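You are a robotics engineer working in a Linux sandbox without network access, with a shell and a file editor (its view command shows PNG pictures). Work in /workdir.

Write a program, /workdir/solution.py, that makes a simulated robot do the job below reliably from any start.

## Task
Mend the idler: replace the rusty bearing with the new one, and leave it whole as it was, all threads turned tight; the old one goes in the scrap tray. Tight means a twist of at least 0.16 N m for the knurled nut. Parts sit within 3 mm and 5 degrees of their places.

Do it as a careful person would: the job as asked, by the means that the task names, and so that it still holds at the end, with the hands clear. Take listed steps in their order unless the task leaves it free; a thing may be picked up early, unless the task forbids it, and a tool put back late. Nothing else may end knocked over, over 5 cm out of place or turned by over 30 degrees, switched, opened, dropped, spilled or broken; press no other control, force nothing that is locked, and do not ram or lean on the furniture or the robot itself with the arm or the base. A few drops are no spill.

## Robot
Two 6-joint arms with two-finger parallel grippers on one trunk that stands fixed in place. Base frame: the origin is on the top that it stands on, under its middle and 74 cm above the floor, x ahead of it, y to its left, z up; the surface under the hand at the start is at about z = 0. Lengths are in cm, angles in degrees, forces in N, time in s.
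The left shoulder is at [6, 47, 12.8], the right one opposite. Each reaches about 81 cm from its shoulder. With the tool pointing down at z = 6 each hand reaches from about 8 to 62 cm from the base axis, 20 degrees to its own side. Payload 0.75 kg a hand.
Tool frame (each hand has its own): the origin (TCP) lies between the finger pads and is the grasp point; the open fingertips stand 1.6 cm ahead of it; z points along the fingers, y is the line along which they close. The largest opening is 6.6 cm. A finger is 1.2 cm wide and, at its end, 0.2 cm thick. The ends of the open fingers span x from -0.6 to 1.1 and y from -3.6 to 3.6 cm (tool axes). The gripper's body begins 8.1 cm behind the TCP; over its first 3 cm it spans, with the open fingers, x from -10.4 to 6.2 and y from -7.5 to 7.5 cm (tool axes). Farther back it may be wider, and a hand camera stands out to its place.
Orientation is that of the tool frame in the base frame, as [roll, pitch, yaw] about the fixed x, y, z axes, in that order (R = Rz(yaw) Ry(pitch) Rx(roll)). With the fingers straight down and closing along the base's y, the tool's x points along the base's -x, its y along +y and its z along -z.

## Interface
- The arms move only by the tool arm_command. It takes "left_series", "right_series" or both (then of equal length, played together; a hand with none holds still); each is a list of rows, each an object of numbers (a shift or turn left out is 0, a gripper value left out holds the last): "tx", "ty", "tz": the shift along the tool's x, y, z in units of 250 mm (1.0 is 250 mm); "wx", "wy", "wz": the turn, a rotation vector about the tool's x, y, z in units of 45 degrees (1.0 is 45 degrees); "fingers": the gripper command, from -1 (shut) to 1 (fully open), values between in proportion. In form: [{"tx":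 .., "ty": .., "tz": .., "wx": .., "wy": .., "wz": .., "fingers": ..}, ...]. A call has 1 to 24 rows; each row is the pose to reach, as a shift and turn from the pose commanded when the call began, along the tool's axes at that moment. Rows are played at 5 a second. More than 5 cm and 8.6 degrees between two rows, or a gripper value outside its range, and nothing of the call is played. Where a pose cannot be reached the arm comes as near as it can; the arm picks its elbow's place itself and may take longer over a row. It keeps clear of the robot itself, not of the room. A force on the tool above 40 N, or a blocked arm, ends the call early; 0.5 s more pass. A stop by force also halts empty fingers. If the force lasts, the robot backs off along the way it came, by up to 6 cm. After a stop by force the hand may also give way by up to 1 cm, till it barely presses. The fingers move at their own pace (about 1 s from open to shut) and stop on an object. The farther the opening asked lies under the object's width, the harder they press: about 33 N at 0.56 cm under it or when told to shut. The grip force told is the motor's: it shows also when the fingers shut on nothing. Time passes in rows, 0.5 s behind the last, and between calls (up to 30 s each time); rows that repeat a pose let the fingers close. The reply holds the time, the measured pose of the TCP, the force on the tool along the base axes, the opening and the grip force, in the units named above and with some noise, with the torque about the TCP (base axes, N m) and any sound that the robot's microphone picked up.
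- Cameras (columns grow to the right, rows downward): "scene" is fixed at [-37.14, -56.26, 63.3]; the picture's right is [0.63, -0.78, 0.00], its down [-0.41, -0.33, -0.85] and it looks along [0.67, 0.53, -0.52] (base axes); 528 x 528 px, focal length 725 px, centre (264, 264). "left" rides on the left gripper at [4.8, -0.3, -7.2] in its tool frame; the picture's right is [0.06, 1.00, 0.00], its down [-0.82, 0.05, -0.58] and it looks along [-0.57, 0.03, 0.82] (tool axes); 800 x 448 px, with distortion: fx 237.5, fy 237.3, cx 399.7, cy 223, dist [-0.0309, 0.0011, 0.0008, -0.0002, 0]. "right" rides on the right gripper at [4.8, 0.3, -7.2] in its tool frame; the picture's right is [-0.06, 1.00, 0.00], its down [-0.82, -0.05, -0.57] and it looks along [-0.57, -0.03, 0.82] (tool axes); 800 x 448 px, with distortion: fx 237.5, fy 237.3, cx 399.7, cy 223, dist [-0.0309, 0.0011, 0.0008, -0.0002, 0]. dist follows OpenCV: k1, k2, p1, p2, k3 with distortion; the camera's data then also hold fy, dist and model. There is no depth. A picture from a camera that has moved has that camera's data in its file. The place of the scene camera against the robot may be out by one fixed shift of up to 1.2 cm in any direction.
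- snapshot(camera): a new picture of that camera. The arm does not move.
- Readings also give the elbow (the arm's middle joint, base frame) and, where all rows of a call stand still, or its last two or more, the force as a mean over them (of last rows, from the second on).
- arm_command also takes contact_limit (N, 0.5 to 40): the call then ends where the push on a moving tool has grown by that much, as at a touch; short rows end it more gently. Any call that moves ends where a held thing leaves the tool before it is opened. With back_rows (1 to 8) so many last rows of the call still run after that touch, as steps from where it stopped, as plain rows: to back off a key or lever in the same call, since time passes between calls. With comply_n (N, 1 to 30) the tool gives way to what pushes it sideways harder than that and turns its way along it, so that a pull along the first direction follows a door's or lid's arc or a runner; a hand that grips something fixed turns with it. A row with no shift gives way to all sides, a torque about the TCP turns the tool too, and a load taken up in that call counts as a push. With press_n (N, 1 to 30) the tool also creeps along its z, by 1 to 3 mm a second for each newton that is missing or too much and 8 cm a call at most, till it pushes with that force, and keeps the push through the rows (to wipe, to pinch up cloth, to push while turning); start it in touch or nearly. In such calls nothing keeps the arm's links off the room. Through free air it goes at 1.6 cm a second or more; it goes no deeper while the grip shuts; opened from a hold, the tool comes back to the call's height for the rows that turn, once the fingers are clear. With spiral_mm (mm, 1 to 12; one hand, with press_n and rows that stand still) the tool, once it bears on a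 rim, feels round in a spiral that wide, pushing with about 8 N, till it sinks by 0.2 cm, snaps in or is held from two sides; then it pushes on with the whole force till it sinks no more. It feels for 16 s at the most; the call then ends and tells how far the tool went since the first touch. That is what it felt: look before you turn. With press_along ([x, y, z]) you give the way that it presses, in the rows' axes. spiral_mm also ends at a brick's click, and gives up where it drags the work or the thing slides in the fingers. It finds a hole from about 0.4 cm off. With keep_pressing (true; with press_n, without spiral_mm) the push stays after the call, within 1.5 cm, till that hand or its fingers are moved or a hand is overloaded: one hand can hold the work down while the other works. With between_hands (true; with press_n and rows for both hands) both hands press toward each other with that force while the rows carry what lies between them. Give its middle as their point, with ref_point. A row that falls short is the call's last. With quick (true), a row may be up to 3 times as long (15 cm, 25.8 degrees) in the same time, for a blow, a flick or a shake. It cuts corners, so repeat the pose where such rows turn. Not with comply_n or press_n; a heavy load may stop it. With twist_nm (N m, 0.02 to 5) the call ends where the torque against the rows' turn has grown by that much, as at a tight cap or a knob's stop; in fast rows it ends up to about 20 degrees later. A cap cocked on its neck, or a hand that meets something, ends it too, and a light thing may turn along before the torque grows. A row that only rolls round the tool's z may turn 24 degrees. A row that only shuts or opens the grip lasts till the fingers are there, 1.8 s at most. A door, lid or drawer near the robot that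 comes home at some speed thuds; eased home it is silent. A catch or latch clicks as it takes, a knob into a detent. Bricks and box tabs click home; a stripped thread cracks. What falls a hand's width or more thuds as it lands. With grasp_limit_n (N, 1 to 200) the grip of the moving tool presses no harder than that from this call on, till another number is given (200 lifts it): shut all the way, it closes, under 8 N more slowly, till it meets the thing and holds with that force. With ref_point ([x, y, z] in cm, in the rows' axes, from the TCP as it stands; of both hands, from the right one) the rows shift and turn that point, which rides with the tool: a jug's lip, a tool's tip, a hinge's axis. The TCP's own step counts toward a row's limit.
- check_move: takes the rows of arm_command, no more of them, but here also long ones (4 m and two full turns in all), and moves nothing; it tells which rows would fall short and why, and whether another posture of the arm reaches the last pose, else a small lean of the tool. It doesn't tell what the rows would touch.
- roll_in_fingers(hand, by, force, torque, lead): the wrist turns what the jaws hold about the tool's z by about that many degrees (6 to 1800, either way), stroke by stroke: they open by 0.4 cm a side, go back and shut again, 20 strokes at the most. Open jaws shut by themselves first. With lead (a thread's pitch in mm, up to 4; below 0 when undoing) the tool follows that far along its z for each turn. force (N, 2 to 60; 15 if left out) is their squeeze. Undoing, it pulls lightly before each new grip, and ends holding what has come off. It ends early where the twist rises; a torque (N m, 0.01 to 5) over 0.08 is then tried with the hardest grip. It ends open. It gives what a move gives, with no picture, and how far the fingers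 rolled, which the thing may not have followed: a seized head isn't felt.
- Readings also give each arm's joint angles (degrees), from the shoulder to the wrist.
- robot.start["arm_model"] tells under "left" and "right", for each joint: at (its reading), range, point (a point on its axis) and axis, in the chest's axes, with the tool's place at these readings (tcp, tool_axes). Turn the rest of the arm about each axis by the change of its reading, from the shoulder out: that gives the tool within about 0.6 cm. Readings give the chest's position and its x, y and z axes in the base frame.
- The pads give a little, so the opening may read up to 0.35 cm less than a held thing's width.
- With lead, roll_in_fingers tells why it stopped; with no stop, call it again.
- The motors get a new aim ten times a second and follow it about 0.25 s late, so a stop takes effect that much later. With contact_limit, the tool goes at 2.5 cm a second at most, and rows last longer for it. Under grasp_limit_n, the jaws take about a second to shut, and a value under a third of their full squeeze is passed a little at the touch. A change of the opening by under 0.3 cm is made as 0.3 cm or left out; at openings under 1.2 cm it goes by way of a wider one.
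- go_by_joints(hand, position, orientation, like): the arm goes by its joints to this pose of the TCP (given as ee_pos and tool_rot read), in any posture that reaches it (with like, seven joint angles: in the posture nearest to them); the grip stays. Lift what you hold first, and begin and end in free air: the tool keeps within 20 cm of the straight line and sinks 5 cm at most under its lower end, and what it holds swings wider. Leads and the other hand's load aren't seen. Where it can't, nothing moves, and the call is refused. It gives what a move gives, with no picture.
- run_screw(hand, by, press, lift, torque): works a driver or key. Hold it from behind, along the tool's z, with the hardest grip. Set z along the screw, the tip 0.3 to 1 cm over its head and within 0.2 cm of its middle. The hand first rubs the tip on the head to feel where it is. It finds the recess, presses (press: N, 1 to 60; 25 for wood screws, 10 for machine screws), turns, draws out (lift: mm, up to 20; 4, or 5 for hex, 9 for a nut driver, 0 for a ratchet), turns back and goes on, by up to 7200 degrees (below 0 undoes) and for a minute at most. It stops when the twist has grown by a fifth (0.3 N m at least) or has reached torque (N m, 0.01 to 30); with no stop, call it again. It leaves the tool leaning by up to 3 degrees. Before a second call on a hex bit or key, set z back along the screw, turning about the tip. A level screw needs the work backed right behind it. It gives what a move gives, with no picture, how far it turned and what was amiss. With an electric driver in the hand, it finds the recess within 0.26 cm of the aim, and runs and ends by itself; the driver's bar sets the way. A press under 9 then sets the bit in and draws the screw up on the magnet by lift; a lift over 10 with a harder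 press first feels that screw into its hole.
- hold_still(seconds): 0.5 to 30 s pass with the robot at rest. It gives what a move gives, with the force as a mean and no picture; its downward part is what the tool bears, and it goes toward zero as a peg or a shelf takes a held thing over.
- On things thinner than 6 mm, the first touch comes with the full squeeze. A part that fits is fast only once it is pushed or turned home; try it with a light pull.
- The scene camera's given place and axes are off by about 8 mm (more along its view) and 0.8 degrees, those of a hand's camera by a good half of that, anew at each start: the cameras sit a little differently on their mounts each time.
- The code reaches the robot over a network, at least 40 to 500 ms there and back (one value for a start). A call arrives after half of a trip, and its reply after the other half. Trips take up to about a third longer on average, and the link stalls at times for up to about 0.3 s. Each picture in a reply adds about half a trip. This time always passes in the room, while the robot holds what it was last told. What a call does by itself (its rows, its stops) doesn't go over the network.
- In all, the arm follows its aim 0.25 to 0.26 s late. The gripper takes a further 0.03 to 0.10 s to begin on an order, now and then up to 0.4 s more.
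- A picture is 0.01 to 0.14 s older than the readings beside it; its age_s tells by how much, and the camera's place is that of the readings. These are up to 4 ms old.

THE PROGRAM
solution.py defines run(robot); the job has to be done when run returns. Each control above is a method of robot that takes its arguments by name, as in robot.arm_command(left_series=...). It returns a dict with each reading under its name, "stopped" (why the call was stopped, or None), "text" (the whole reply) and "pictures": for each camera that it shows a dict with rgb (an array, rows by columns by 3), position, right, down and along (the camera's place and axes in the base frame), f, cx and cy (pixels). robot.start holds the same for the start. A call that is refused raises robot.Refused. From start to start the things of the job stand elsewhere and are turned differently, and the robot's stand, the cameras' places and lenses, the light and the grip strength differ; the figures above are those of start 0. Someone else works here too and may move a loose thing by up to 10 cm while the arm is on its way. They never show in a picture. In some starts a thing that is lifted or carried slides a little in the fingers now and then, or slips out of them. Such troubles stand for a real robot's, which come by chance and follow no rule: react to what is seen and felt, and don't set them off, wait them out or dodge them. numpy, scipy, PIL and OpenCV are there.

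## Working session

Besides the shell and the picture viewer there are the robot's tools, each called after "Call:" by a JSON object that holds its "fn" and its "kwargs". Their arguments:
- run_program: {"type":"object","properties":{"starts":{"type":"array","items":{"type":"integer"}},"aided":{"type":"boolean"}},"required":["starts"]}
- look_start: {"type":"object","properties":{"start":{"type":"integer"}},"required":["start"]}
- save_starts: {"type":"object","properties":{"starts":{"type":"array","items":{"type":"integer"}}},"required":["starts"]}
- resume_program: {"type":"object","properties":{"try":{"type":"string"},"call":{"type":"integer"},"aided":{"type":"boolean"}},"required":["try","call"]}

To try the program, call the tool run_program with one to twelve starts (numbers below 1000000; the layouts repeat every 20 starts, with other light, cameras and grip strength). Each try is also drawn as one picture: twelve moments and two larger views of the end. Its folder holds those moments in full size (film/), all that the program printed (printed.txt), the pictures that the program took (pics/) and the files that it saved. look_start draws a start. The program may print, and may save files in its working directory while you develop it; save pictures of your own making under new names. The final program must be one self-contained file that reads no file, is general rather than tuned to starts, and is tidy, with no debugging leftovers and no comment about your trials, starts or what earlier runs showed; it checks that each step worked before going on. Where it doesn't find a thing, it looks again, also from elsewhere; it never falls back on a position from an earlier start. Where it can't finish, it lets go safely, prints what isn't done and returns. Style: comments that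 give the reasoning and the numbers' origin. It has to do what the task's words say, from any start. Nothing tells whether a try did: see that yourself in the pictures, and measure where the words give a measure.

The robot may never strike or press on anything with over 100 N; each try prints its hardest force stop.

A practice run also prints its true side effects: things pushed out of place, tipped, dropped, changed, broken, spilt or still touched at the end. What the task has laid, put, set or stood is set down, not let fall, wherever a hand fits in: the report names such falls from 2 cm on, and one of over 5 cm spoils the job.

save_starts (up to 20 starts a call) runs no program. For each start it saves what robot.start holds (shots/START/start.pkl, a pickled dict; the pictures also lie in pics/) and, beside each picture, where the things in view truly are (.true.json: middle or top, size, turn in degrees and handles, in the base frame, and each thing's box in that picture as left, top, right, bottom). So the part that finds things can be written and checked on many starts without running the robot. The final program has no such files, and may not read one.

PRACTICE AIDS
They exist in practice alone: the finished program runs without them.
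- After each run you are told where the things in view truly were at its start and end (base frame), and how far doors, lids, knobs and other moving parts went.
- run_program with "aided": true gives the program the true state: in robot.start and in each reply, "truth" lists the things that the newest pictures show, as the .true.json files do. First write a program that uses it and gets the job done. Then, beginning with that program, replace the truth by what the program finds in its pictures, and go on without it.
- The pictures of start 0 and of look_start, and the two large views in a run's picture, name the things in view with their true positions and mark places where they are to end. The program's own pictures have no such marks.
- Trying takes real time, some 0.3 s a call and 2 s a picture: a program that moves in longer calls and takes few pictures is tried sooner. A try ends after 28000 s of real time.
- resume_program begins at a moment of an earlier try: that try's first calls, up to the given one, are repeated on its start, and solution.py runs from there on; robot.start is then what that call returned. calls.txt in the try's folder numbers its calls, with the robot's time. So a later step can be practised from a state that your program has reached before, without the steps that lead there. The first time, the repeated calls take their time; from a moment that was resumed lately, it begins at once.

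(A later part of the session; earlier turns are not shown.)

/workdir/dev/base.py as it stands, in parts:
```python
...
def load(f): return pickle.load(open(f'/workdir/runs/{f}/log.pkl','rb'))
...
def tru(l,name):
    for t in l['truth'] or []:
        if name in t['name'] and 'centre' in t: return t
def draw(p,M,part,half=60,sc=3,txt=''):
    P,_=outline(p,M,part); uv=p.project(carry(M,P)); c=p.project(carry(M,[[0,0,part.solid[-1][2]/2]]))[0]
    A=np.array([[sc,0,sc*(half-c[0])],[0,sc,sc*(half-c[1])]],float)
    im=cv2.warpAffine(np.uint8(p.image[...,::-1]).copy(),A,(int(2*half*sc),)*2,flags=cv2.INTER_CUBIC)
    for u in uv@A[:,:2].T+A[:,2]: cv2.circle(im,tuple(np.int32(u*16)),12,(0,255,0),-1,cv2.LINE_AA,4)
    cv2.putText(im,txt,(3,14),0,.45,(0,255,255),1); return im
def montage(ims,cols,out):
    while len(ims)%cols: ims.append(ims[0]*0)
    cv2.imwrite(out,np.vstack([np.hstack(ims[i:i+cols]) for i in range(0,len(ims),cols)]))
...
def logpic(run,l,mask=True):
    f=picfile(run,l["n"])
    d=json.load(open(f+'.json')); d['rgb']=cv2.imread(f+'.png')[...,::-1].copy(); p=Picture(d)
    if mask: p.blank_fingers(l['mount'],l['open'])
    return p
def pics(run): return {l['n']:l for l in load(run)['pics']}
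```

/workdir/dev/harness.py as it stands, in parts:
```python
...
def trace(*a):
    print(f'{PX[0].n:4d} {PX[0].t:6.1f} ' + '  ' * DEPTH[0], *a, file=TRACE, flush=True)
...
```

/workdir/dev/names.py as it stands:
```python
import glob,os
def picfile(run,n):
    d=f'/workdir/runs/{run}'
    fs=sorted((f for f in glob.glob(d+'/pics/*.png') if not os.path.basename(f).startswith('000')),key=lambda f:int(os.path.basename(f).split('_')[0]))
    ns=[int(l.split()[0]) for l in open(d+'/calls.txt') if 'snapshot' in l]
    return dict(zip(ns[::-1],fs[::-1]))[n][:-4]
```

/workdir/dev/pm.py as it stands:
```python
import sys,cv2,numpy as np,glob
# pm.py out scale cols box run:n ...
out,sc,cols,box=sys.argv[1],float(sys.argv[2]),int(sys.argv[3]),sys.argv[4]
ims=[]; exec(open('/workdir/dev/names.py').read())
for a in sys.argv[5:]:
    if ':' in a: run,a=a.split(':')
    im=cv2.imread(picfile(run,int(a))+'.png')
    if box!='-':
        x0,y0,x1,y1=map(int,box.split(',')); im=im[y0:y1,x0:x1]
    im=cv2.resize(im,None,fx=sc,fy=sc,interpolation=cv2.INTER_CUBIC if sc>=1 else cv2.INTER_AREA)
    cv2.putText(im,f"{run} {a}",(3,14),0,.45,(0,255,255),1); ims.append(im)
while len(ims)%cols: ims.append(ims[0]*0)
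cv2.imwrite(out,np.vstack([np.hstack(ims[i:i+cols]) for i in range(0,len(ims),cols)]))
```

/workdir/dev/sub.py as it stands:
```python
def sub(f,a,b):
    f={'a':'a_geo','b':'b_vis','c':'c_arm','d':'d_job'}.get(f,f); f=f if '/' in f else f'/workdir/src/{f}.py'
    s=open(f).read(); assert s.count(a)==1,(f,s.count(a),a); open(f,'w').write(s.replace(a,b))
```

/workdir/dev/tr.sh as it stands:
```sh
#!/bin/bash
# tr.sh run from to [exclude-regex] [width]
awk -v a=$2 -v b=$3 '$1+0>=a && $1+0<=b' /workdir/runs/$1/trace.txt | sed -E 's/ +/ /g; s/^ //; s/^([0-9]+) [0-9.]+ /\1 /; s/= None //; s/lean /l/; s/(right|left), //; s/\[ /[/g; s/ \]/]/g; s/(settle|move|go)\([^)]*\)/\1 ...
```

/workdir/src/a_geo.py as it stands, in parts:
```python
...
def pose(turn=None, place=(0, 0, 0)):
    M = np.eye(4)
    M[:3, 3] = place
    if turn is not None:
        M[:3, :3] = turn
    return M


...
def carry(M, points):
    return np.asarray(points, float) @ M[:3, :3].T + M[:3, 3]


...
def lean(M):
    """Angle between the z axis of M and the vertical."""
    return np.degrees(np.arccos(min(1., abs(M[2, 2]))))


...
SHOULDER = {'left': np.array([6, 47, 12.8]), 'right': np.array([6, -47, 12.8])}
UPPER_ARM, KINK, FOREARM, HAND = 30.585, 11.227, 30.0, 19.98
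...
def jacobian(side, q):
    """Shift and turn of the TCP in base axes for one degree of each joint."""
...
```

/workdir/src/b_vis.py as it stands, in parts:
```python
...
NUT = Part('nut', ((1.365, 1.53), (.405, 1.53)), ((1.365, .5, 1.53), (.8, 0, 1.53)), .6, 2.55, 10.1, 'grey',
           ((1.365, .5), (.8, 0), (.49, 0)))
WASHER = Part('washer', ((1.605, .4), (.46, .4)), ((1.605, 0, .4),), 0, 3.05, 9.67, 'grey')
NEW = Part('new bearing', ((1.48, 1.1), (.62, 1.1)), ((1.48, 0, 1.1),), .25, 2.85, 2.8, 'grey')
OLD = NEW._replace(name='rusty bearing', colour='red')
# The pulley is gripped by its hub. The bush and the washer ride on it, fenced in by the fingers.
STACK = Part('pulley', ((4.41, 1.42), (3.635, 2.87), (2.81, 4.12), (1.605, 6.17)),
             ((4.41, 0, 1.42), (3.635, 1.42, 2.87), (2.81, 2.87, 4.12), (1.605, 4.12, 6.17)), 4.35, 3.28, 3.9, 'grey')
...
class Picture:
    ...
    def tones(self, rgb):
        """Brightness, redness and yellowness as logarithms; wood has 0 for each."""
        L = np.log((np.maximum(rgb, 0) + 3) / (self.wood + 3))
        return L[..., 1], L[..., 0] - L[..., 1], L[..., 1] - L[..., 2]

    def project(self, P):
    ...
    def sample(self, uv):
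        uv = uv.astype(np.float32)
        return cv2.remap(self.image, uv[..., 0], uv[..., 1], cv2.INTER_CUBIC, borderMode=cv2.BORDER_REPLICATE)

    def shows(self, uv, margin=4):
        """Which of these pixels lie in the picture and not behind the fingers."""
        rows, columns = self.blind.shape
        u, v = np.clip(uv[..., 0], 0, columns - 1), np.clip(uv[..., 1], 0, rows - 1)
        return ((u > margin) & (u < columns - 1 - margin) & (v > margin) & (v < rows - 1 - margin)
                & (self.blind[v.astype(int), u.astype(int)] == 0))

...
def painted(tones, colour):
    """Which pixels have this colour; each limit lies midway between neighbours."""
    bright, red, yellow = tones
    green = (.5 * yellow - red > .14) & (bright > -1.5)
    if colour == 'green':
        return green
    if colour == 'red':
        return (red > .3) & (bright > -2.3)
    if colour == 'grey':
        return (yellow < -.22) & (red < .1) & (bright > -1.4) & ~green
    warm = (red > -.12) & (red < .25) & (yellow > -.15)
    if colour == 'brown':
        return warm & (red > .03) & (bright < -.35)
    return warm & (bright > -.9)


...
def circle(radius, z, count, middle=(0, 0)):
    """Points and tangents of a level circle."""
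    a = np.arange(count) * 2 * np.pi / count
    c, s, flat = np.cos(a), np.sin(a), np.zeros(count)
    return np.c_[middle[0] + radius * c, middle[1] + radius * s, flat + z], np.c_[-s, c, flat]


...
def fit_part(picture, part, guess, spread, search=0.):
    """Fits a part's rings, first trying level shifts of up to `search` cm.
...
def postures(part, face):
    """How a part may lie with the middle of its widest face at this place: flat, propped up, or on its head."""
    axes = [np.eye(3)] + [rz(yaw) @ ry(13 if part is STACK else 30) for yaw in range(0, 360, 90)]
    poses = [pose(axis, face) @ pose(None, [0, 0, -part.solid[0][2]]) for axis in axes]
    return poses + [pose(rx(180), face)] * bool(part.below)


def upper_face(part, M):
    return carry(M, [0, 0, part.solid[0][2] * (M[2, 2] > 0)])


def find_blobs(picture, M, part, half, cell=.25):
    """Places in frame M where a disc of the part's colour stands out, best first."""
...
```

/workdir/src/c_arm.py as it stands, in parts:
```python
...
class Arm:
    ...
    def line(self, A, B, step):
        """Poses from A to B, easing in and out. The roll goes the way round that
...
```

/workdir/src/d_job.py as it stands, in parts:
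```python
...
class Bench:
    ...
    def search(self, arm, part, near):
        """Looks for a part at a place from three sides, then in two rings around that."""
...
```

View /workdir/tmp/m.png

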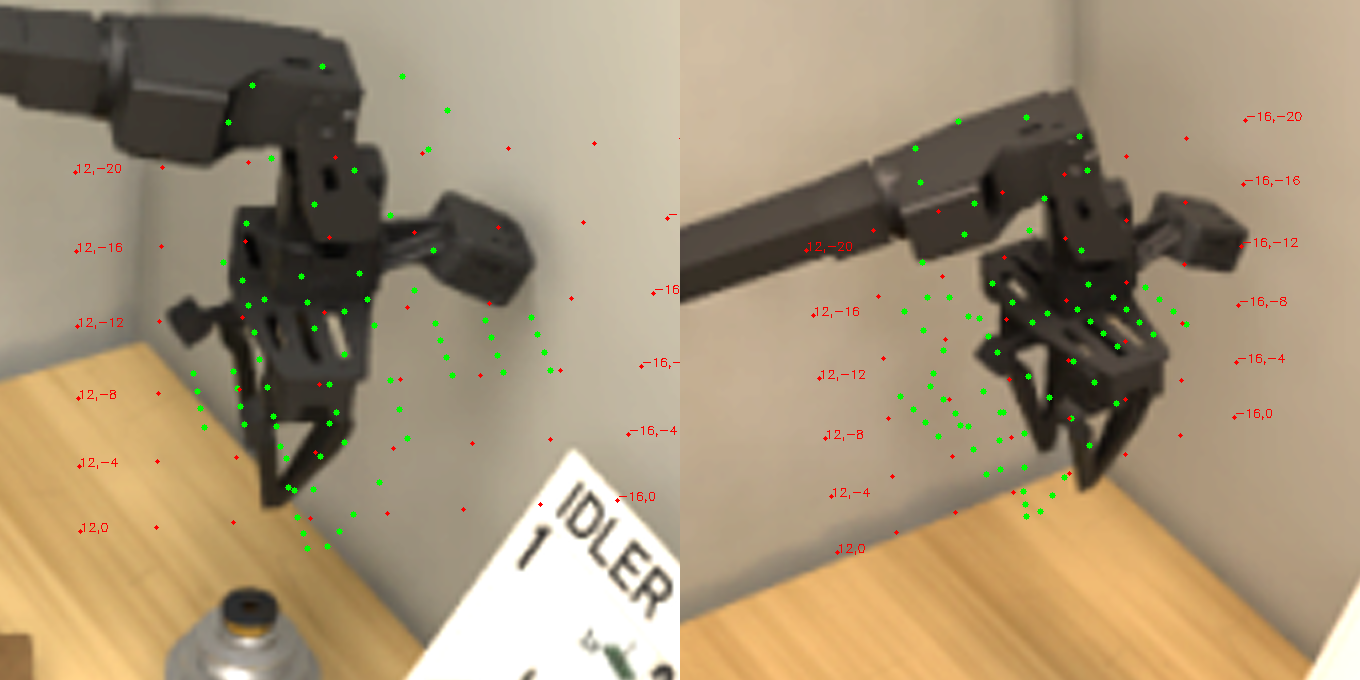

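```bash
cd /workdir && dev/tr.sh 030_start118 8 64 "sighted| go | move " | cut -c1-150; python3 dev/pm.py tmp/m.png 1 3 150,0,650,330 030_start118:14 16 18 20 22 24
```

```text
10 < calibrate tip [1.72 3.74 17.23] l1.2 q5 44 open 6.60 Mz 0.04 
12 spot_slab() = ([28.64 37.78 0.]/0.0,0.86) 
16 spot() 
18 spot() 
20 spot() 
22 spot() 
24 spot() 
26 spot() 
28 spot() 
29 STOPPED stopped in row 10 (left hand): the force on the tool passed its limit at 51 N (the readings are from after the stop); the commanded pose is
29 TROUBLE the left arm did not get to [52. 38. 15.]
34 < recover tip [10.21 -36.87 28.37] l0.9 q5 17 open 4.70 Mz -0.01 
39 spot_slab() = ([24.84 -0.92 0.]/0.0,0.55) 
43 < calibrate tip [1.71 3.67 17.2] l1.3 q5 43 open 6.60 Mz 0.03 
45 spot_slab() = ([28.4 38. 0.]/0.0,0.88) 
49 spot() = [24.98 44.13 0.58]/37.9 
49 < search = [24.98 44.13 0.58]/37.9 tip [5. 38.9 14.7] l2.8 q5 1 open 6.60 Mz 0.00 
55 spot_slab() = ([26.05 -2.07 0.]/0.0,0.52) 
59 < calibrate tip [-2.93 -1.37 16.69] l0.9 q5 42 open 6.60 Mz 0.02 
61 spot_slab() = ([31.4 -23.7 0.]/0.0,0.93) 
64 ===== nutoff
```

View /workdir/tmp/m.png

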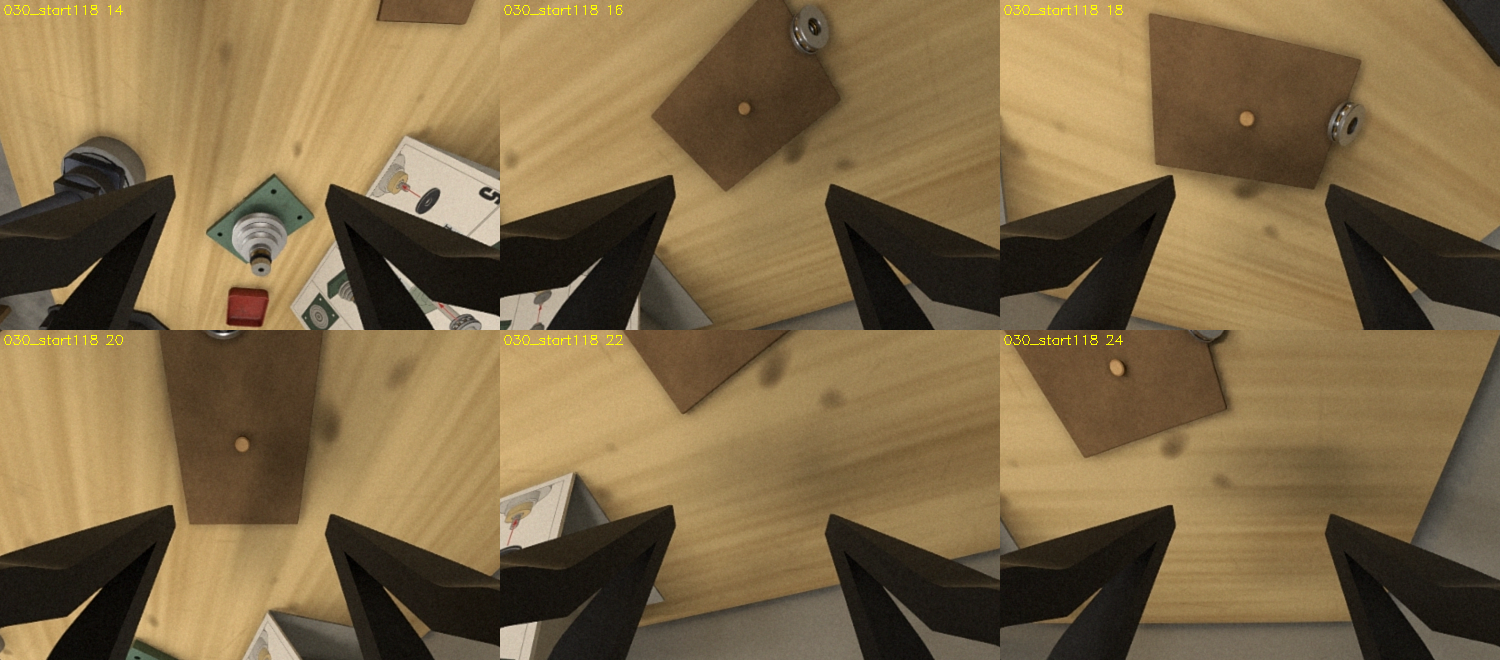

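```bash
cd /workdir && dev/tr.sh 030_start105 32 84 "TRUE (step|flan|end|new|rus|scr|spa)" | cut -c1-190
```

```text
32 go tip [-7.23 33. 27.97] l0.3 q5 -20 open 6.60 Mz 0.02 
32 ===== nutoff
34 go tip [-0.14 0.07 12.72] l1.2 q5 -2 open 3.89 Mz 0.02 
35 sighted True shift [0.07 0.05 -0.09]
35 < approach = pic tip [-0.23 0.1 12.63] l1.3 q5 -2 open 3.89 Mz 0.02 
36 settle tip [-0.01 -0.11 12.85] l1.8 q5 -2 open 3.89 Mz -0.09 
37 move tip [-0.19 -0.08 10.64] l0.3 q5 -3 open 3.89 Mz 0.02 
38 sighted True shift [0.01 -0.03 0.]
47 settle tip [-0.1 -0.02 10.42] l0.6 q5 -2 open 3.89 Mz 0.02 
48 grip(nut, [42.15 4.47 10.1]/0.0, 200) = True tip [-0.05 -0.05 10.6] l0.9 q5 -2 open 2.53 Mz -0.01 part [-0.06 -0.05 10.1]/0.3 
48 < grip_on_shaft tip [-0.05 -0.05 10.6] l0.9 q5 -2 open 2.53 Mz -0.01 part [-0.06 -0.05 10.1]/0.3 
49 . tip [-0.05 0.06 10.67] l0.1 q5 -52 open 2.53 Mz -0.05 part [-0.06 0.06 10.17]/0.8 F [-20.8 26.5 -15.3]
49 roll(-50, 3) = -49.27 tip [-0.05 0.06 10.67] l0.1 q5 -52 open 2.53 Mz -0.05 part [-0.06 0.06 10.17]/0.8 
50 STOPPED stopped in row 1 (left hand): the force on the tool passed its limit at 40 N (the readings are from after the stop); the commanded pose is 
59 settle tip [-0.19 0.27 10.74] l0.3 q5 -52 open 2.49 Mz -0.08 
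60 roll(218.08) = 215.74 tip [-0.71 0.15 10.44] l2.4 q5 164 open 2.62 Mz 0.53 
61 TRUE idler bracket [41.4, 4.5, 5.7] 4 -55.0
61 TRUE knurled nut [41.6, 4.2, 11.1] 4 -55.0
61 sighted False shift [-0.02 0. 0.01]
61 height_on_shaft(nut, 0.05) tip [-0.7 0.13 10.45] l2.4 q5 164 open 2.62 Mz 0.53 
62 roll(-87.66) = -85.17 tip [-1.17 -0.85 10.12] l1.2 q5 78 open 2.42 Mz -0.08 
63 TRUE idler bracket [41.2, 4.7, 5.5] 0 -55.0
63 TRUE knurled nut [41.2, 4.7, 10.9] 0 -55.0
63 sighted True shift [0. 0.24 0.02]
63 height_on_shaft(nut, 0.40) = 10.11 tip [-1.35 -1.02 10.14] l1.5 q5 78 open 2.42 Mz -0.08 
64 STOPPED stopped in row 6 (left hand): the force on the tool passed its limit at 40 N (the readings are from after the stop); the commanded pose is 
64 roll(87.51) = 84.52 tip [-2.13 -0.91 10.46] l3.2 q5 163 open 2.42 Mz 0.10 STOP stopped in row 6 (left hand): the force on the tool passed its limit
65 TRUE idler bracket [41.6, 4.3, 5.6] 2 -56.0
65 TRUE knurled nut [41.7, 4.1, 11.0] 2 -56.0
65 sighted True shift [0.23 0.09 -0.05]
65 height_on_shaft(nut, 0.10) tip [-2.34 -0.76 10.41] l3.3 q5 163 open 2.42 Mz 0.10 STOP stopped in row 6 (left hand): the force on the tool passed it
74 settle tip [0.66 0.26 11.05] l0.5 q5 165 open 2.53 Mz 0.27 
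75 grip(nut, [42.36 4.48 10.1]/0.0, 18) = False tip [1.12 0.6 11.01] l0.5 q5 165 open 0.00 Mz 0.16 
75 TROUBLE the jaws missed the nut
78 move tip [-0.66 -0.84 10.74] l2.1 q5 164 open 4.73 Mz 0.18 
81 move tip [-2.71 2.99 15.23] l4.2 q5 -2 open 4.71 Mz -0.04 
81 go tip [-2.71 2.99 15.23] l4.2 q5 -2 open 4.71 Mz -0.04 
82 TRUE idler bracket [43.9, 4.8, 5.5] 0 -69.0
82 TRUE knurled nut [43.9, 4.8, 10.9] 0 -69.0
83 sighted False shift [-0.05 -0.02 0.02]
83 height_on_shaft(nut, 0.20) tip [-2.67 2.96 15.25] l4.2 q5 -2 open 4.71 Mz -0.04 
84 go tip [-2.36 4.43 16.11] l4.5 q5 -2 open 4.71 Mz 0.00 
```

```bash
cd /workdir && cat > dev/t39.py <<'E'
exec(open('/workdir/dev/base.py').read())
SPRING = np.radians([43, 265, 227, 10, 37, 10])
def lag(q, way):
    back = np.array([-.16, -1.4 - 1.6 * np.sin(np.radians(q[1] + KINK)), -.85, -.17, -.25, -.22])
    forth = np.array([.16, -.12, .08, .17, .25, .22])
    return (back + forth) / 2 + way * (forth - back) / 2
def wind(c):
    J=jacobian(c['side'],c['q'])
    return -(np.degrees(J[:3]).T@np.array(c['F'])/100+J[3:].T@np.array(c['M']))/SPRING
for run in sorted(glob.glob('/workdir/runs/030*'))+['028_start5','027_start5']:
    run=run.split('/')[-1]; C=load(run)['calls']
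    for side in SHOULDER:
        D=np.array([c['qc']-c['q']-lag(c['q'],0) for c in C if c['side']==side]); W=np.array([wind(c) for c in C if c['side']==side])
        if len(D)<80: continue
        F=np.array([norm(c['F']) for c in C if c['side']==side])
        print(run,side[0],'mean',np.median(D-W,0),'sd',1.5*np.median(np.abs(D-W-np.median(D-W,0)),0),'slope',np.array([np.polyfit(D[:,i],W[:,i],1)[0] for i in range(3)]),'F',np.percentile(F,[50,90,99,100]).round())
for c in load('030_start105')['calls']:
    if 36<=c['n']<=56: print(c['n'],c['way'][:3],(c['qc']-c['q']-lag(c['q'],0))[:3],wind(c)[:3],c['q'][:3],norm(c['F']).round())
for run in '030_start114','030_start118','029_start102':
  for c in load(run)['calls']:
    if c['n'] in {'030_start114':(320,322,323,325,331,332),'030_start118':(27,29,30,32,561,562,563,564),'029_start102':(587,588,589,590)}[run]: print(run,c['n'],c['way'][:3],(c['qc']-c['q']-lag(c['q'],0))[:3],wind(c)[:3],c['q'][:3],norm(c['F']).round())
E
python3 dev/t39.py
```

```text
030_start100 r mean [ 0.02  0.27 -0.02  0.02 -0.43  0.05] sd [0.31 0.83 0.47 0.75 1.13 0.28] slope [1.08 0.39 1.27] F [ 8. 15. 19. 19.]
030_start101 l mean [-0.    0.01 -0.08  0.01 -0.66  0.06] sd [0.38 1.   0.52 0.84 2.42 0.27] slope [1.41 0.33 1.35] F [10. 16. 24. 29.]
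030_start105 l mean [ 0.01 -0.42 -0.25 -0.11 -2.53 -0.19] sd [0.61 1.55 0.95 1.25 6.22 0.37] slope [3.2  0.26 0.5 ] F [17. 25. 37. 40.]
030_start107 l mean [ 0.06  0.43  0.11  0.01 -0.21  0.07] sd [0.33 0.52 0.4  0.99 1.06 0.34] slope [0.49 0.32 1.27] F [ 7. 14. 19. 22.]
030_start110 l mean [-0.01 -0.02  0.   -0.03 -0.57  0.01] sd [0.38 0.89 0.39 0.97 1.69 0.27] slope [0.31 0.39 1.23] F [ 8. 15. 21. 21.]
030_start110 r mean [ 0.01  0.63  0.09 -0.03 -0.41  0.02] sd [0.34 1.14 0.77 1.08 5.46 0.23] slope [ 1.18 -0.06  1.34] F [13. 22. 25. 26.]
030_start112 l mean [-0.05 -0.11 -0.08 -0.08 -0.63  0.09] sd [0.37 0.93 0.47 0.96 2.11 0.28] slope [1.64 0.4  1.31] F [ 9. 15. 27. 28.]
030_start114 l mean [-0.04  0.08 -0.   -0.11 -0.53  0.  ] sd [0.39 0.75 0.39 0.93 1.31 0.34] slope [0.46 0.4  1.24] F [ 9. 14. 18. 19.]
030_start116 r mean [ 0.1   0.38 -0.03 -0.03 -0.44  0.04] sd [0.38 0.94 0.58 0.86 2.29 0.3 ] slope [0.86 0.33 1.37] F [ 9. 17. 28. 31.]
030_start117 l mean [-0.    0.04 -0.02 -0.19 -0.38  0.  ] sd [0.41 0.92 0.45 0.93 1.64 0.3 ] slope [0.82 0.34 1.01] F [ 8. 13. 19. 24.]
030_start118 r mean [ 0.09 -0.14 -0.05  0.05 -0.86  0.02] sd [0.44 1.14 0.62 1.04 2.76 0.28] slope [1.55 0.33 1.24] F [11. 21. 27. 35.]
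030_start119 l mean [ 0.07  0.23 -0.02  0.09 -0.43  0.01] sd [0.38 1.24 0.54 0.71 2.86 0.25] slope [0.56 0.31 1.01] F [ 9. 15. 20. 22.]
030_start123 l mean [ 0.03  0.26  0.01  0.02 -0.44 -0.01] sd [0.4  0.84 0.52 1.03 1.67 0.26] slope [1.28 0.39 1.43] F [ 9. 16. 23. 25.]
028_start5 l mean [-0.06 -0.01 -0.08 -0.11 -0.73  0.02] sd [0.45 0.98 0.83 0.87 3.83 0.29] slope [0.94 0.23 0.28] F [11. 25. 29. 35.]
027_start5 l mean [-0.1   0.15 -0.11 -0.08 -0.1  -0.04] sd [0.43 1.16 1.08 0.99 4.2  0.27] slope [1.23 0.21 0.  ] F [12. 25. 30. 31.]
36 [-1.  1. -1.] [-0.12  0.94  0.59] [ 0.52 -0.65 -1.31] [-49.99  47.91  31.28] 25.0
37 [1. 1. 1.] [0.24 1.33 0.35] [-0.09  0.03 -0.24] [-49.98  49.13  33.26] 6.0
39 [1. 1. 1.] [0.23 1.06 0.34] [-0.39  0.3   0.15] [-49.97  49.4   33.3 ] 3.0
40 [ 1. -1.  1.] [ 0.16 -0.51 -0.28] [0.59 0.48 1.41] [-49.91  48.25  33.93] 29.0
41 [ 1. -1.  1.] [ 0.15 -0.54  0.04] [ 0.36 -0.27  0.16] [-49.9   48.28  34.35] 8.0
42 [ 1. -1.  1.] [ 0.17 -0.69  0.82] [ 0.34 -0.65 -0.67] [-49.91  48.42  33.91] 10.0
43 [ 1. -1.  1.] [ 0.15 -0.63  1.21] [0.55 0.01 0.32] [-49.9   48.37  34.  ] 9.0
44 [ 1. -1.  1.] [ 0.13 -0.27  0.24] [-0.57  0.37  1.1 ] [-49.88  48.    35.46] 23.0
45 [ 1. -1.  1.] [ 0.15 -0.33 -0.36] [0.49 0.49 1.33] [-49.9   47.91  36.22] 26.0
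46 [ 1. -1.  1.] [ 0.16 -0.73 -0.27] [ 0.21 -0.37  0.12] [-49.9   47.96  36.13] 8.0
47 [ 1. -1.  1.] [ 0.14 -1.12  0.06] [ 0.52 -0.42  0.03] [-49.89  48.01  35.79] 8.0
48 [ 1. -1.  1.] [ 0.13 -0.78 -0.25] [0.28 0.23 1.11] [-49.88  47.66  36.11] 25.0
49 [ 1. -1.  1.] [-0.14 -1.09  0.46] [-1.14 -1.82 -2.44] [-49.61  47.97  35.39] 37.0
50 [ 1. -1.  1.] [ 0.16 -1.33  0.46] [-0.8  -2.52 -2.92] [-49.62  47.78  35.35] 40.0
51 [ 1. -1.  1.] [-0.08 -1.22  0.46] [-0.43  0.7   1.09] [-49.39  47.41  36.15] 17.0
52 [-1. -1.  1.] [-0.5  -1.25  0.7 ] [-1.69  0.65  0.99] [-49.69  47.35  36.3 ] 14.0
53 [-1. -1.  1.] [-0.65 -0.96  0.44] [-2.86  1.33  1.91] [-49.82  47.05  36.86] 29.0
54 [-1. -1.  1.] [-0.71 -0.85  0.49] [-3.78 -0.5  -0.52] [-49.77  46.94  37.04] 10.0
55 [-1. -1.  1.] [-0.9  -0.88  0.76] [-5.27 -0.39 -0.56] [-49.57  46.98  36.95] 13.0
56 [-1.  1.  1.] [-1.24  1.59  0.76] [-5.61  1.55  0.45] [-49.52  46.99  36.94] 20.0
030_start114 320 [ 1.  1. -1.] [-0.04  0.86 -0.74] [ 0.32 -0.17 -0.89] [-22.59   6.9   94.89] 11.0
030_start114 322 [-1.  1.  1.] [-0.16  0.92  0.46] [ 0.51 -0.4  -1.  ] [-23.06   9.43  92.85] 11.0
030_start114 323 [-1.  0.  0.] [-0.17  0.09  0.91] [ 0.65 -0.49 -0.8 ] [-23.04   9.34  91.94] 9.0
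030_start114 325 [-1. -1. -1.] [-0.16 -0.66  0.85] [-0.04 -0.63 -0.59] [-23.06   8.22  86.02] 8.0
030_start114 331 [-1.  1.  1.] [-0.16  0.92  0.46] [0.11 0.78 1.06] [-22.75   9.43  91.05] 8.0
030_start114 332 [-1.  0.  0.] [-0.21  0.01  0.01] [-0.16 -0.05 -0.31] [-22.7    9.42  91.04] 7.0
030_start118 27 [ 1.  1. -1.] [ 0.13  0.69 -0.75] [ 0.75 -0.29 -1.16] [-33.5   -2.31 105.34] 13.0
030_start118 29 [ 1.  1. -1.] [ 0.16  1.03 -0.46] [-0.33  1.05  1.01] [-13.    18.33  77.15] 7.0
030_start118 30 [1. 0. 0.] [ 0.19  0.02 -0.75] [0.02 0.12 1.22] [-13.03  18.32  77.91] 18.0
030_start118 32 [ 1. -1. -1.] [ 0.08 -0.19 -1.2 ] [ 0.16 -0.6  -0.38] [-12.92  17.1   73.56] 7.0
030_start118 561 [0.   0.54 1.  ] [0.04 1.2  0.22] [0.18 1.46 2.05] [68.69 29.3  68.9 ] 23.0
030_start118 562 [0.   0.54 1.  ] [0.   0.63 0.46] [ 0.42 -0.07 -0.74] [68.74 29.39 68.99] 11.0
030_start118 563 [0.   0.54 1.  ] [-0.01  0.63  0.45] [-0.07 -0.26 -0.69] [68.75 29.38 69.  ] 9.0
030_start118 564 [0.   0.54 1.  ] [0.05 0.64 0.52] [ 0.17 -0.08 -0.16] [68.69 29.37 68.93] 2.0
029_start102 587 [0.   0.89 1.  ] [0.02 1.1  0.63] [0.56 1.22 1.48] [71.36 15.53 89.4 ] 16.0
029_start102 588 [0.   0.89 1.  ] [0.   0.89 0.46] [-0.34  0.03 -0.45] [71.47 15.63 89.49] 7.0
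029_start102 589 [0.   0.89 1.  ] [-0.    0.88  0.47] [ 0.06 -0.09 -0.4 ] [71.47 15.63 89.48] 5.0
029_start102 590 [0.   0.89 1.  ] [0.04 0.9  0.44] [ 0.14  0.08 -0.  ] [71.42 15.61 89.51] 1.0
```

```bash
cd /workdir && cat > dev/t40.py <<'E'
exec(open('/workdir/dev/base.py').read())
from multiprocessing import Pool
def fits(picture,camera,part,near,half):
    around, top, out = pose(None, [*near[:2], .4]), part.solid[0][2], []
    for blob in find_blobs(picture, inv(camera) @ around, part, half):
        place = carry(around, blob); F=[]
        for guess in postures(part, place + [0, 0, top]):
            M, share = fit_part(picture, part, inv(camera) @ guess, (1, 1, .5, 15, 15, .01), .6)
            if -1.4 < upper_face(part, camera @ M)[2] - top < 2.2 and lean(camera @ M) < 50:
                F.append((share - lean(camera @ M) / 500, camera @ M))
        out.append((norm(blob),)+max(F, key=lambda fit: fit[0], default=(0, None)))
    return out
def job(run):
    try: L=load(run)['pics']
    except Exception: return []
    R=[]
    for part,name in (NEW,'new'),(NUT,'nut'),(OLD,'rusty'):
        k=0
        for a in L:
            t=tru(a,name)
            if a['fn']=='view/search' and t and t['centre'][2]<2.5 and norm(np.array(t['centre'][:2])-a['tool'][:2,3])<11:
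                p=logpic(run,a); uv=p.project(carry(inv(a['cam']),circle(2.2,1,8,t['centre'][:2])[0]))
                if not p.shows(uv).all(): continue
                k+=1
                if k>3: continue
                F=fits(p,a['cam'],part,t['centre'],16); own=[f for f in F if f[0]<2.6]; oth=[f[1] for f in F if f[0]>=2.6]
                b=max(own,key=lambda f:f[1],default=(0,-1,None))
                im=draw(p,inv(a['cam'])@(b[2] if b[2] is not None else pose(None,t['centre'])),part,32,3.5,f"{run[9:]} {a['n']} {b[1]:.2f}")
                R.append((b[1],name,run,a['n'],t['tilt'],lean(b[2]) if b[2] is not None else -1,max(oth,default=0),im))
    return R
R=sum(Pool(4).map(job,[r.split('/')[-1] for r in sorted(glob.glob('/workdir/runs/02[5-9]*')+glob.glob('/workdir/runs/03*'))]),[])
R.sort(key=lambda r:r[0])
for n in 'new','nut','rusty': print(n,len([1 for r in R if r[1]==n]),np.percentile([r[0] for r in R if r[1]==n],[0,5,10,25,50]),'others',np.percentile([r[6] for r in R if r[1]==n],[50,90,95,100]))
for r in R[:24]: print(f'{r[0]:.2f}',*r[1:5],f'{r[5]:.0f} {r[6]:.2f}')
montage([r[7] for r in R[:24]],6,'/workdir/tmp/m.png')
E
nproc; time python3 dev/t40.py
```

```text
2
new 88 [-1.    0.67  0.75  0.84  0.88] others [0.3  0.42 0.46 0.68]
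nut 55 [0.8  0.93 0.94 0.96 0.97] others [0.38 0.61 0.65 0.68]
rusty 39 [-1.   -1.   -1.    0.65  0.72] others [0.   0.05 0.28 0.37]
-1.00 rusty 025_start13 248 0 -1 0.28
-1.00 rusty 025_start17 205 0 -1 0.00
-1.00 rusty 029_start103 223 0 -1 0.00
-1.00 rusty 029_start111 241 0 -1 0.00
-1.00 rusty 029_start111 245 0 -1 0.00
-1.00 rusty 029_start113 249 0 -1 0.23
-1.00 new 030_start118 18 39 -1 0.31
0.28 rusty 030_start110 348 180 19 0.37
0.33 rusty 030_start110 346 180 16 0.30
0.52 new 030_start100 213 28 28 0.24
0.61 rusty 030_start114 204 0 16 0.00
0.63 new 030_start118 49 39 38 0.00
0.64 rusty 029_start115 225 0 24 0.00
0.65 new 030_start100 211 28 27 0.28
0.65 rusty 030_start119 244 0 22 0.00
0.66 rusty 030_start114 206 0 15 0.00
0.67 new 027_start18 16 39 38 0.00
0.67 new 030_start100 16 28 25 0.30
0.68 rusty 028_start1 197 0 2 0.00
0.68 rusty 030_start123 260 0 17 0.00
0.69 rusty 030_start117 210 0 21 0.00
0.69 rusty 029_start109 279 0 7 0.00
0.69 rusty 029_start103 225 0 5 0.00
0.71 rusty 025_start14 199 0 19 0.00
real	0m17.321s
user	0m33.110s
sys	0m0.376s
```

View /workdir/tmp/m.png

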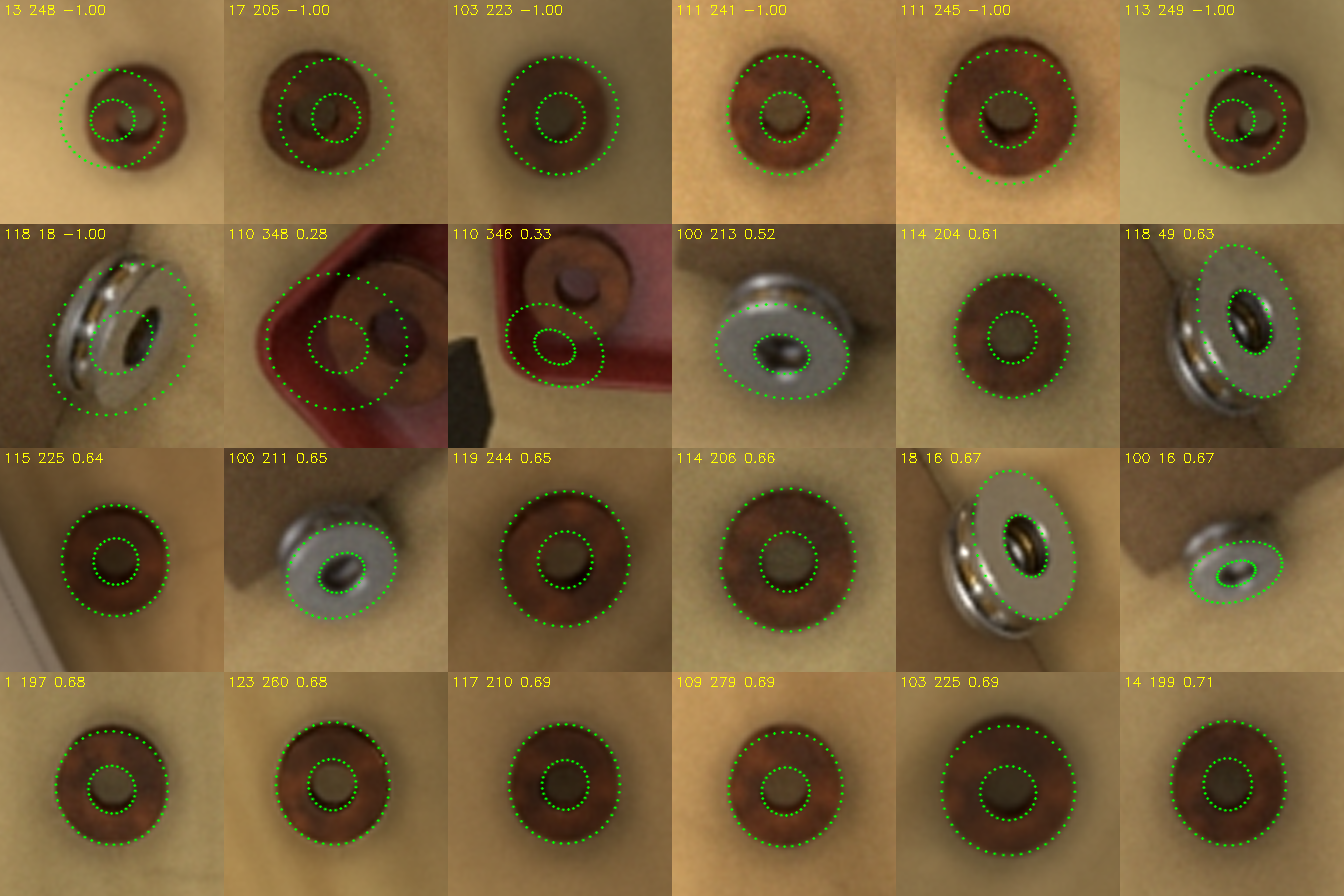

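```bash
cd /workdir && cat > dev/t41.py <<'E'
exec(open('/workdir/dev/base.py').read())
from multiprocessing import Pool
def job(run):
    try: L=load(run)['pics']
    except Exception: return []
    R=[]
    def add(kind,p,M,r,z):
        uv=p.project(carry(M,circle(r,z,24)[0])); ok=p.shows(uv)
        if ok.sum()>12: R.append((kind,np.array(p.tones(cv2.blur(p.sample(uv[None]),(1,1))))[:,0,ok].T))
    for part,name in (NEW,'new'),(NUT,'nut'),(OLD,'rusty'):
        for a in L:
            t=tru(a,name)
            if a['fn'] in('view/search','view/examine','lay/g') and t and t['centre'][2]<1.7 and a['part'] is None and norm(np.array(t['centre'][:2])-a['tool'][:2,3])<11:
                p=logpic(run,a); f=np.array(t['centre'])+[0,0,.55]
                M,s=max((fit_part(p,part,inv(a['cam'])@g,(1,1,.5,15,15,.01),1.6) for g in postures(part,f)[:1 if t['tilt']%180<5 else 9]),key=lambda x:x[1])
                if s>.45:
                    add(name,p,M,1.02,part.solid[0][2])
                    if name=='rusty': add('tray' if t['centre'][2]>.85 else 'wood',p,M,2.4,0)
                    if name=='rusty' and t['centre'][2]>.85: R.append(('share',s))
                    if name=='new' and t['centre'][2]==1.5: add('board',p,M,2.2,0)
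    return R
R=sum(Pool(2).map(job,[r.split('/')[-1] for r in sorted(glob.glob('/workdir/runs/02[5-9]*')+glob.glob('/workdir/runs/03*'))]),[])
print('in tray',np.sort([r[1] for r in R if r[0]=='share']))
im=np.full((800,1400,3),255,np.uint8)
for k,c in ('wood',(0,200,200)),('board',(0,160,0)),('tray',(255,0,255)),('rusty',(0,0,200)),('new',(255,0,0)),('nut',(0,0,0)):
    X=np.vstack([r[1] for r in R if r[0]==k]); print(k,len(X),*[np.percentile(X[:,i],[2,10,50,90,98]) for i in range(3)])
    for b,r,y in X:
        cv2.circle(im,(int(250+r*450),int(300-y*450)),1,c,-1); cv2.circle(im,(int(950+r*450),int(200-b*220)),1,c,-1)
for v in np.arange(-.4,1.01,.2):
    for o in 250,950: cv2.line(im,(int(o+v*450),0),(int(o+v*450),800),(200,200,200),1); cv2.putText(im,f'{v:.1f}',(int(o+v*450),795),0,.4,(0,0,0),1)
for v in np.arange(-1,.61,.2): cv2.line(im,(0,int(300-v*450)),(700,int(300-v*450)),(200,200,200),1); cv2.putText(im,f'y{v:.1f}',(0,int(300-v*450)),0,.4,(0,0,0),1)
for v in np.arange(-2.5,.61,.5): cv2.line(im,(720,int(200-v*220)),(1400,int(200-v*220)),(200,200,200),1); cv2.putText(im,f'b{v:.1f}',(720,int(200-v*220)),0,.4,(0,0,0),1)
cv2.imwrite('/workdir/tmp/m.png',im)
E
time python3 dev/t41.py
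```

```text
in tray [0.61 0.61 0.62 0.63 0.63 0.64 0.64 0.66 0.67 0.7  0.72 0.72 0.72 0.72 0.73 0.73 0.73 0.73 0.74 0.74 0.74 0.74 0.75 0.75 0.75 0.76 0.76 0.76 0.76 0.77 0.77 0.77 0.78 0.78 0.78 0.78 0.79 0.79 0.79
 0.79 0.8  0.8  0.8  0.8  0.8  0.8  0.8  0.81 0.81 0.81 0.82 0.83 0.83 0.83 0.85 0.86 0.86 0.87 0.88 0.89 0.89]
wood 2924 [-0.61 -0.45 -0.26 -0.09  0.  ] [-0.02 -0.01  0.01  0.04  0.06] [-0.05 -0.03 -0.    0.04  0.07]
board 2339 [-1.41 -1.06 -0.74 -0.12  0.17] [-0.16 -0.03  0.09  0.12  0.16] [-0.38 -0.12  0.02  0.09  0.19]
tray 1375 [-2.34 -1.81 -1.14 -0.74 -0.47] [0.04 0.31 0.53 0.9  1.16] [-0.36 -0.34 -0.27 -0.02  0.07]
rusty 4309 [-1.49 -1.35 -1.16 -0.96 -0.83] [0.21 0.25 0.33 0.38 0.41] [-0.11 -0.07  0.02  0.1   0.16]
new 5492 [-0.62 -0.39  0.    0.56  0.7 ] [-0.22 -0.2  -0.17 -0.14 -0.1 ] [-0.47 -0.44 -0.4  -0.34 -0.26]
nut 4109 [-0.77 -0.45  0.11  0.47  0.58] [-0.2  -0.17 -0.15 -0.13 -0.11] [-0.41 -0.38 -0.35 -0.31 -0.28]
real	0m14.044s
user	0m22.636s
sys	0m1.058s
```

View /workdir/tmp/m.png

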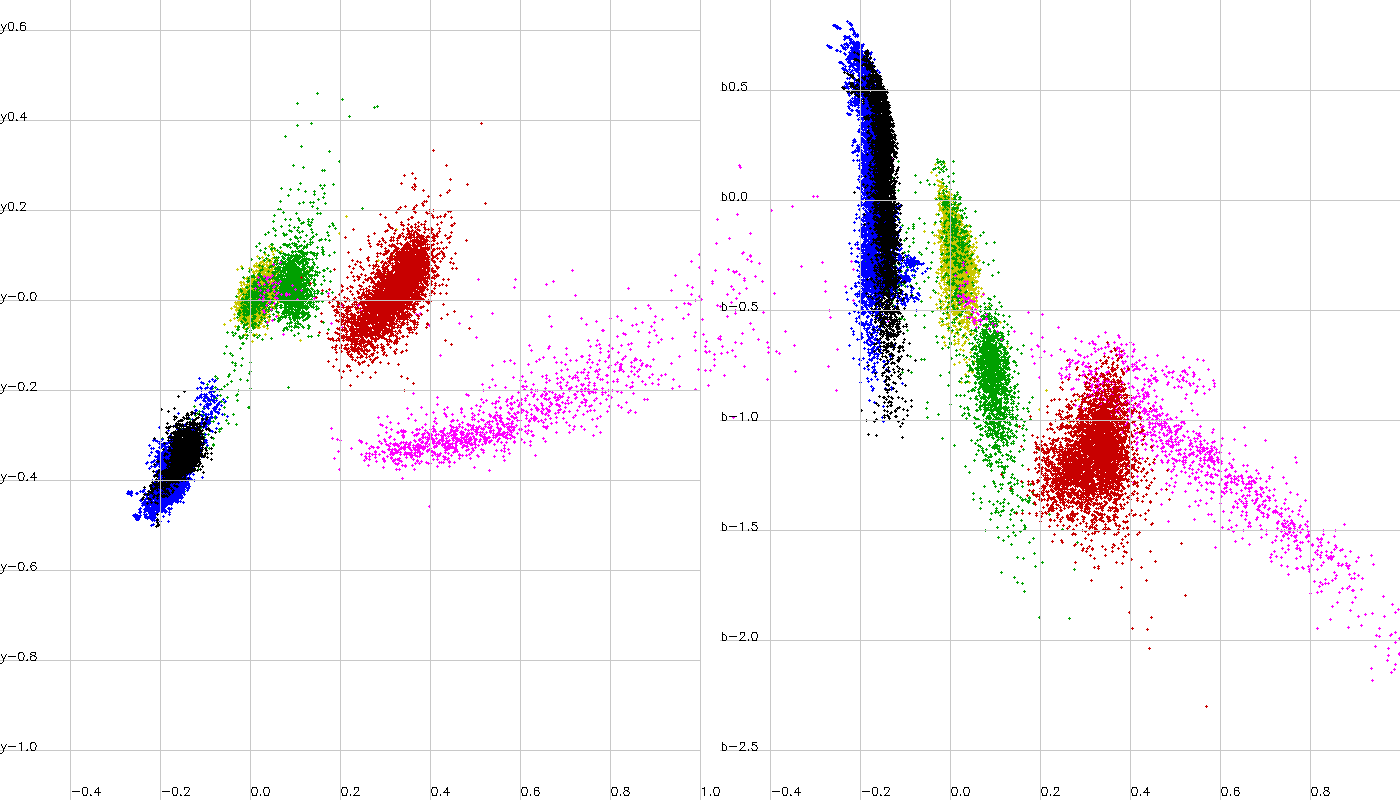

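```bash
cd /workdir && python3 - <<'E'
exec(open('/workdir/dev/sub.py').read())
sub('b','''    if colour == 'grey':
        return (yellow < -.22)''','''    if colour == 'rust':
        return (red > .17) & (red - yellow < .5)
    if colour == 'grey':
        return (yellow < -.15)''')
sub('a',"colour='red')","colour='rust')")
E
python3 dev/t40.py | head -16
cat > dev/t42.py <<'E'
exec(open('/workdir/dev/base.py').read())
import re
from multiprocessing import Pool
def refit(picture, camera, part, M, search):
    M, share = fit_part(picture, part, inv(camera) @ M, (1, 1, .4, .3, .3, .01), search)
    return camera @ M, share
PARTS={p.name:p for p in (NUT,NEW,OLD,WASHER,STACK)}
def job(run):
    try: L=pics(run)
    except Exception: return []
    R=[]; part=None; T=open(f'/workdir/runs/{run}/trace.txt').read().split('\n')
    for line in T:
        m=re.search(r'> (grasp|lay)\((\w+), ([a-z ]+)?',line)
        if m and m[1]=='grasp': gp=m[3]; ctx='grasp'
        elif m: ctx='lay'
        m=re.search(r'grip\(([a-z ]+),',line)
        if m: gp=m[1]
        m=re.search(r'refit\(\) = .*,([\d.]+)\)',line)
        if m: R.append((ctx,gp,float(m[1]),run,int(line.split()[0])))
        m=re.search(r'> examine\((\w+), ([a-z ]+), \[([^\]]*)\]',line)
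        if m: part=PARTS[m[2]]; n0=int(line.split()[0]); pl=np.array(m[3].split(),float)
        if '< examine' in line:
            n1=int(line.split()[0]); V=[(logpic(run,a),a['cam']) for n,a in L.items() if n0<n<=n1]
            face=pl+[0,0,part.solid[0][2]*(pl[2]<1.3)]
            flat = [guess for guess in postures(part, face) if lean(guess) < 1]
            fitted = [camera @ fit_part(picture, part, inv(camera) @ guess, (1, 1, .5, 15, 15, .01), .8)[0] for picture, camera in V for guess in postures(part, face)]
            s=max(np.mean([refit(*v,part,o,.8)[1] for v in V])+.06*(k<len(flat)) for k,o in enumerate(flat+fitted))
            t=tru(L[n1],part.name.split()[0]); gone=t is None or norm(np.array(t['centre'][:2])-pl[:2])>2.5
            R.append(('gone' if gone else 'examine',part.name,s,run,n1))
    return R
R=sum(Pool(2).map(job,[r.split('/')[-1] for r in sorted(glob.glob('/workdir/runs/02[5-9]*')+glob.glob('/workdir/runs/03*'))]),[])
for k in sorted({r[:2] for r in R}):
    X=sorted(r[2:] for r in R if r[:2]==k); print(k,len(X),f'med {X[len(X)//2][0]:.2f} max {X[-1][0]:.2f}',' '.join(f'{s:.2f}@{r[1:3]}/{r[9:]}:{n}' for s,r,n in X[:7]))
E
time python3 dev/t42.py
```

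```text
new 88 [0.35 0.68 0.75 0.84 0.88] others [0.31 0.42 0.44 0.67]
nut 55 [0.8  0.93 0.94 0.96 0.97] others [0.39 0.62 0.67 0.68]
rusty 39 [-1.   -1.   -1.    0.65  0.72] others [0.   0.05 0.28 0.37]
-1.00 rusty 025_start13 248 0 -1 0.28
-1.00 rusty 025_start17 205 0 -1 0.00
-1.00 rusty 029_start103 223 0 -1 0.00
-1.00 rusty 029_start111 241 0 -1 0.00
-1.00 rusty 029_start111 245 0 -1 0.00
-1.00 rusty 029_start113 249 0 -1 0.23
0.28 rusty 030_start110 348 180 19 0.37
0.33 rusty 030_start110 346 180 16 0.30
0.35 new 030_start118 18 39 30 0.31
0.52 new 030_start100 213 28 30 0.24
0.61 rusty 030_start114 204 0 16 0.00
0.64 rusty 029_start115 225 0 24 0.00
0.65 new 030_start100 211 28 27 0.28
('examine', 'new bearing') 54 med 0.86 max 0.94 0.68@30/100:219 0.72@30/116:230 0.73@25/18:265 0.73@29/102:310 0.74@25/17:247 0.76@30/117:312 0.76@30/117:297
('examine', 'nut') 36 med 0.96 max 1.03 0.84@25/16:421 0.86@30/123:418 0.87@30/100:387 0.87@30/116:405 0.87@25/18:434 0.88@29/103:384 0.90@29/108:375
('examine', 'rusty bearing') 28 med 0.82 max 0.89 0.74@30/107:220 0.75@29/103:229 0.76@25/14:203 0.76@27/14:221 0.78@30/114:210 0.78@30/117:214 0.78@28/19:354
('examine', 'washer') 2 med 0.65 max 0.65 0.65@28/19:226 0.65@25/19:189
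('gone', 'new bearing') 3 med 0.08 max 0.50 0.06@27/7:322 0.08@30/116:266 0.50@29/102:296
('gone', 'nut') 1 med 0.86 max 0.86 0.86@30/110:113
('gone', 'rusty bearing') 1 med 0.45 max 0.45 0.45@29/108:214
('grasp', 'new bearing') 169 med 0.75 max 0.93 0.00@30/117:302 0.51@25/15:316 0.52@28/2:286 0.52@30/100:224 0.53@28/0:267 0.55@29/109:362 0.57@30/116:238
('grasp', 'nut') 114 med 0.79 max 0.98 0.47@30/110:150 0.58@29/103:392 0.62@25/18:446 0.63@29/111:413 0.63@30/110:117 0.64@28/5:436 0.64@29/102:501
('grasp', 'pulley') 111 med 0.61 max 0.76 0.39@29/104:458 0.46@29/104:454 0.47@29/104:456 0.48@30/101:343 0.50@28/1:296 0.50@28/19:270 0.50@28/19:275
('grasp', 'rusty bearing') 87 med 0.74 max 0.83 0.63@29/106:283 0.64@29/108:225 0.65@30/107:227 0.65@30/114:217 0.67@27/14:230 0.67@30/114:213 0.68@27/12:228
('grasp', 'washer') 6 med 0.66 max 0.69 0.56@28/19:243 0.59@25/19:196 0.64@28/19:232 0.66@25/19:194 0.66@28/19:229 0.69@25/19:192
('lay', 'new bearing') 16 med 0.68 max 0.78 0.59@25/15:299 0.61@29/102:285 0.62@28/2:267 0.63@25/16:254 0.64@29/109:346 0.65@30/116:256 0.66@25/18:292
('lay', 'nut') 41 med 0.86 max 0.96 0.69@27/18:144 0.70@30/116:128 0.71@25/18:136 0.72@30/114:110 0.75@25/14:106 0.76@30/123:155 0.77@29/102:134
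('lay', 'pulley') 39 med 0.57 max 0.71 0.28@29/102:190 0.39@25/16:359 0.48@28/1:147 0.50@30/118:218 0.51@27/12:166 0.51@30/100:164 0.51@30/101:171
('lay', 'rusty bearing') 64 med 0.75 max 0.84 0.56@28/0:211 0.59@29/103:256 0.59@29/106:306 0.62@25/17:238 0.62@27/12:209 0.62@30/117:254 0.66@30/114:238
('lay', 'washer') 3 med 0.66 max 0.83 0.35@25/19:209 0.66@28/19:159 0.83@28/19:262Traceback (most recent call last):
  File "<stdin>", line 7, in <module>
  File "<string>", line 3, in sub
AssertionError: ('/workdir/src/a_geo.py', 0, "colour='red')")

real	0m25.366s
user	0m46.402s
sys	0m0.380s
```

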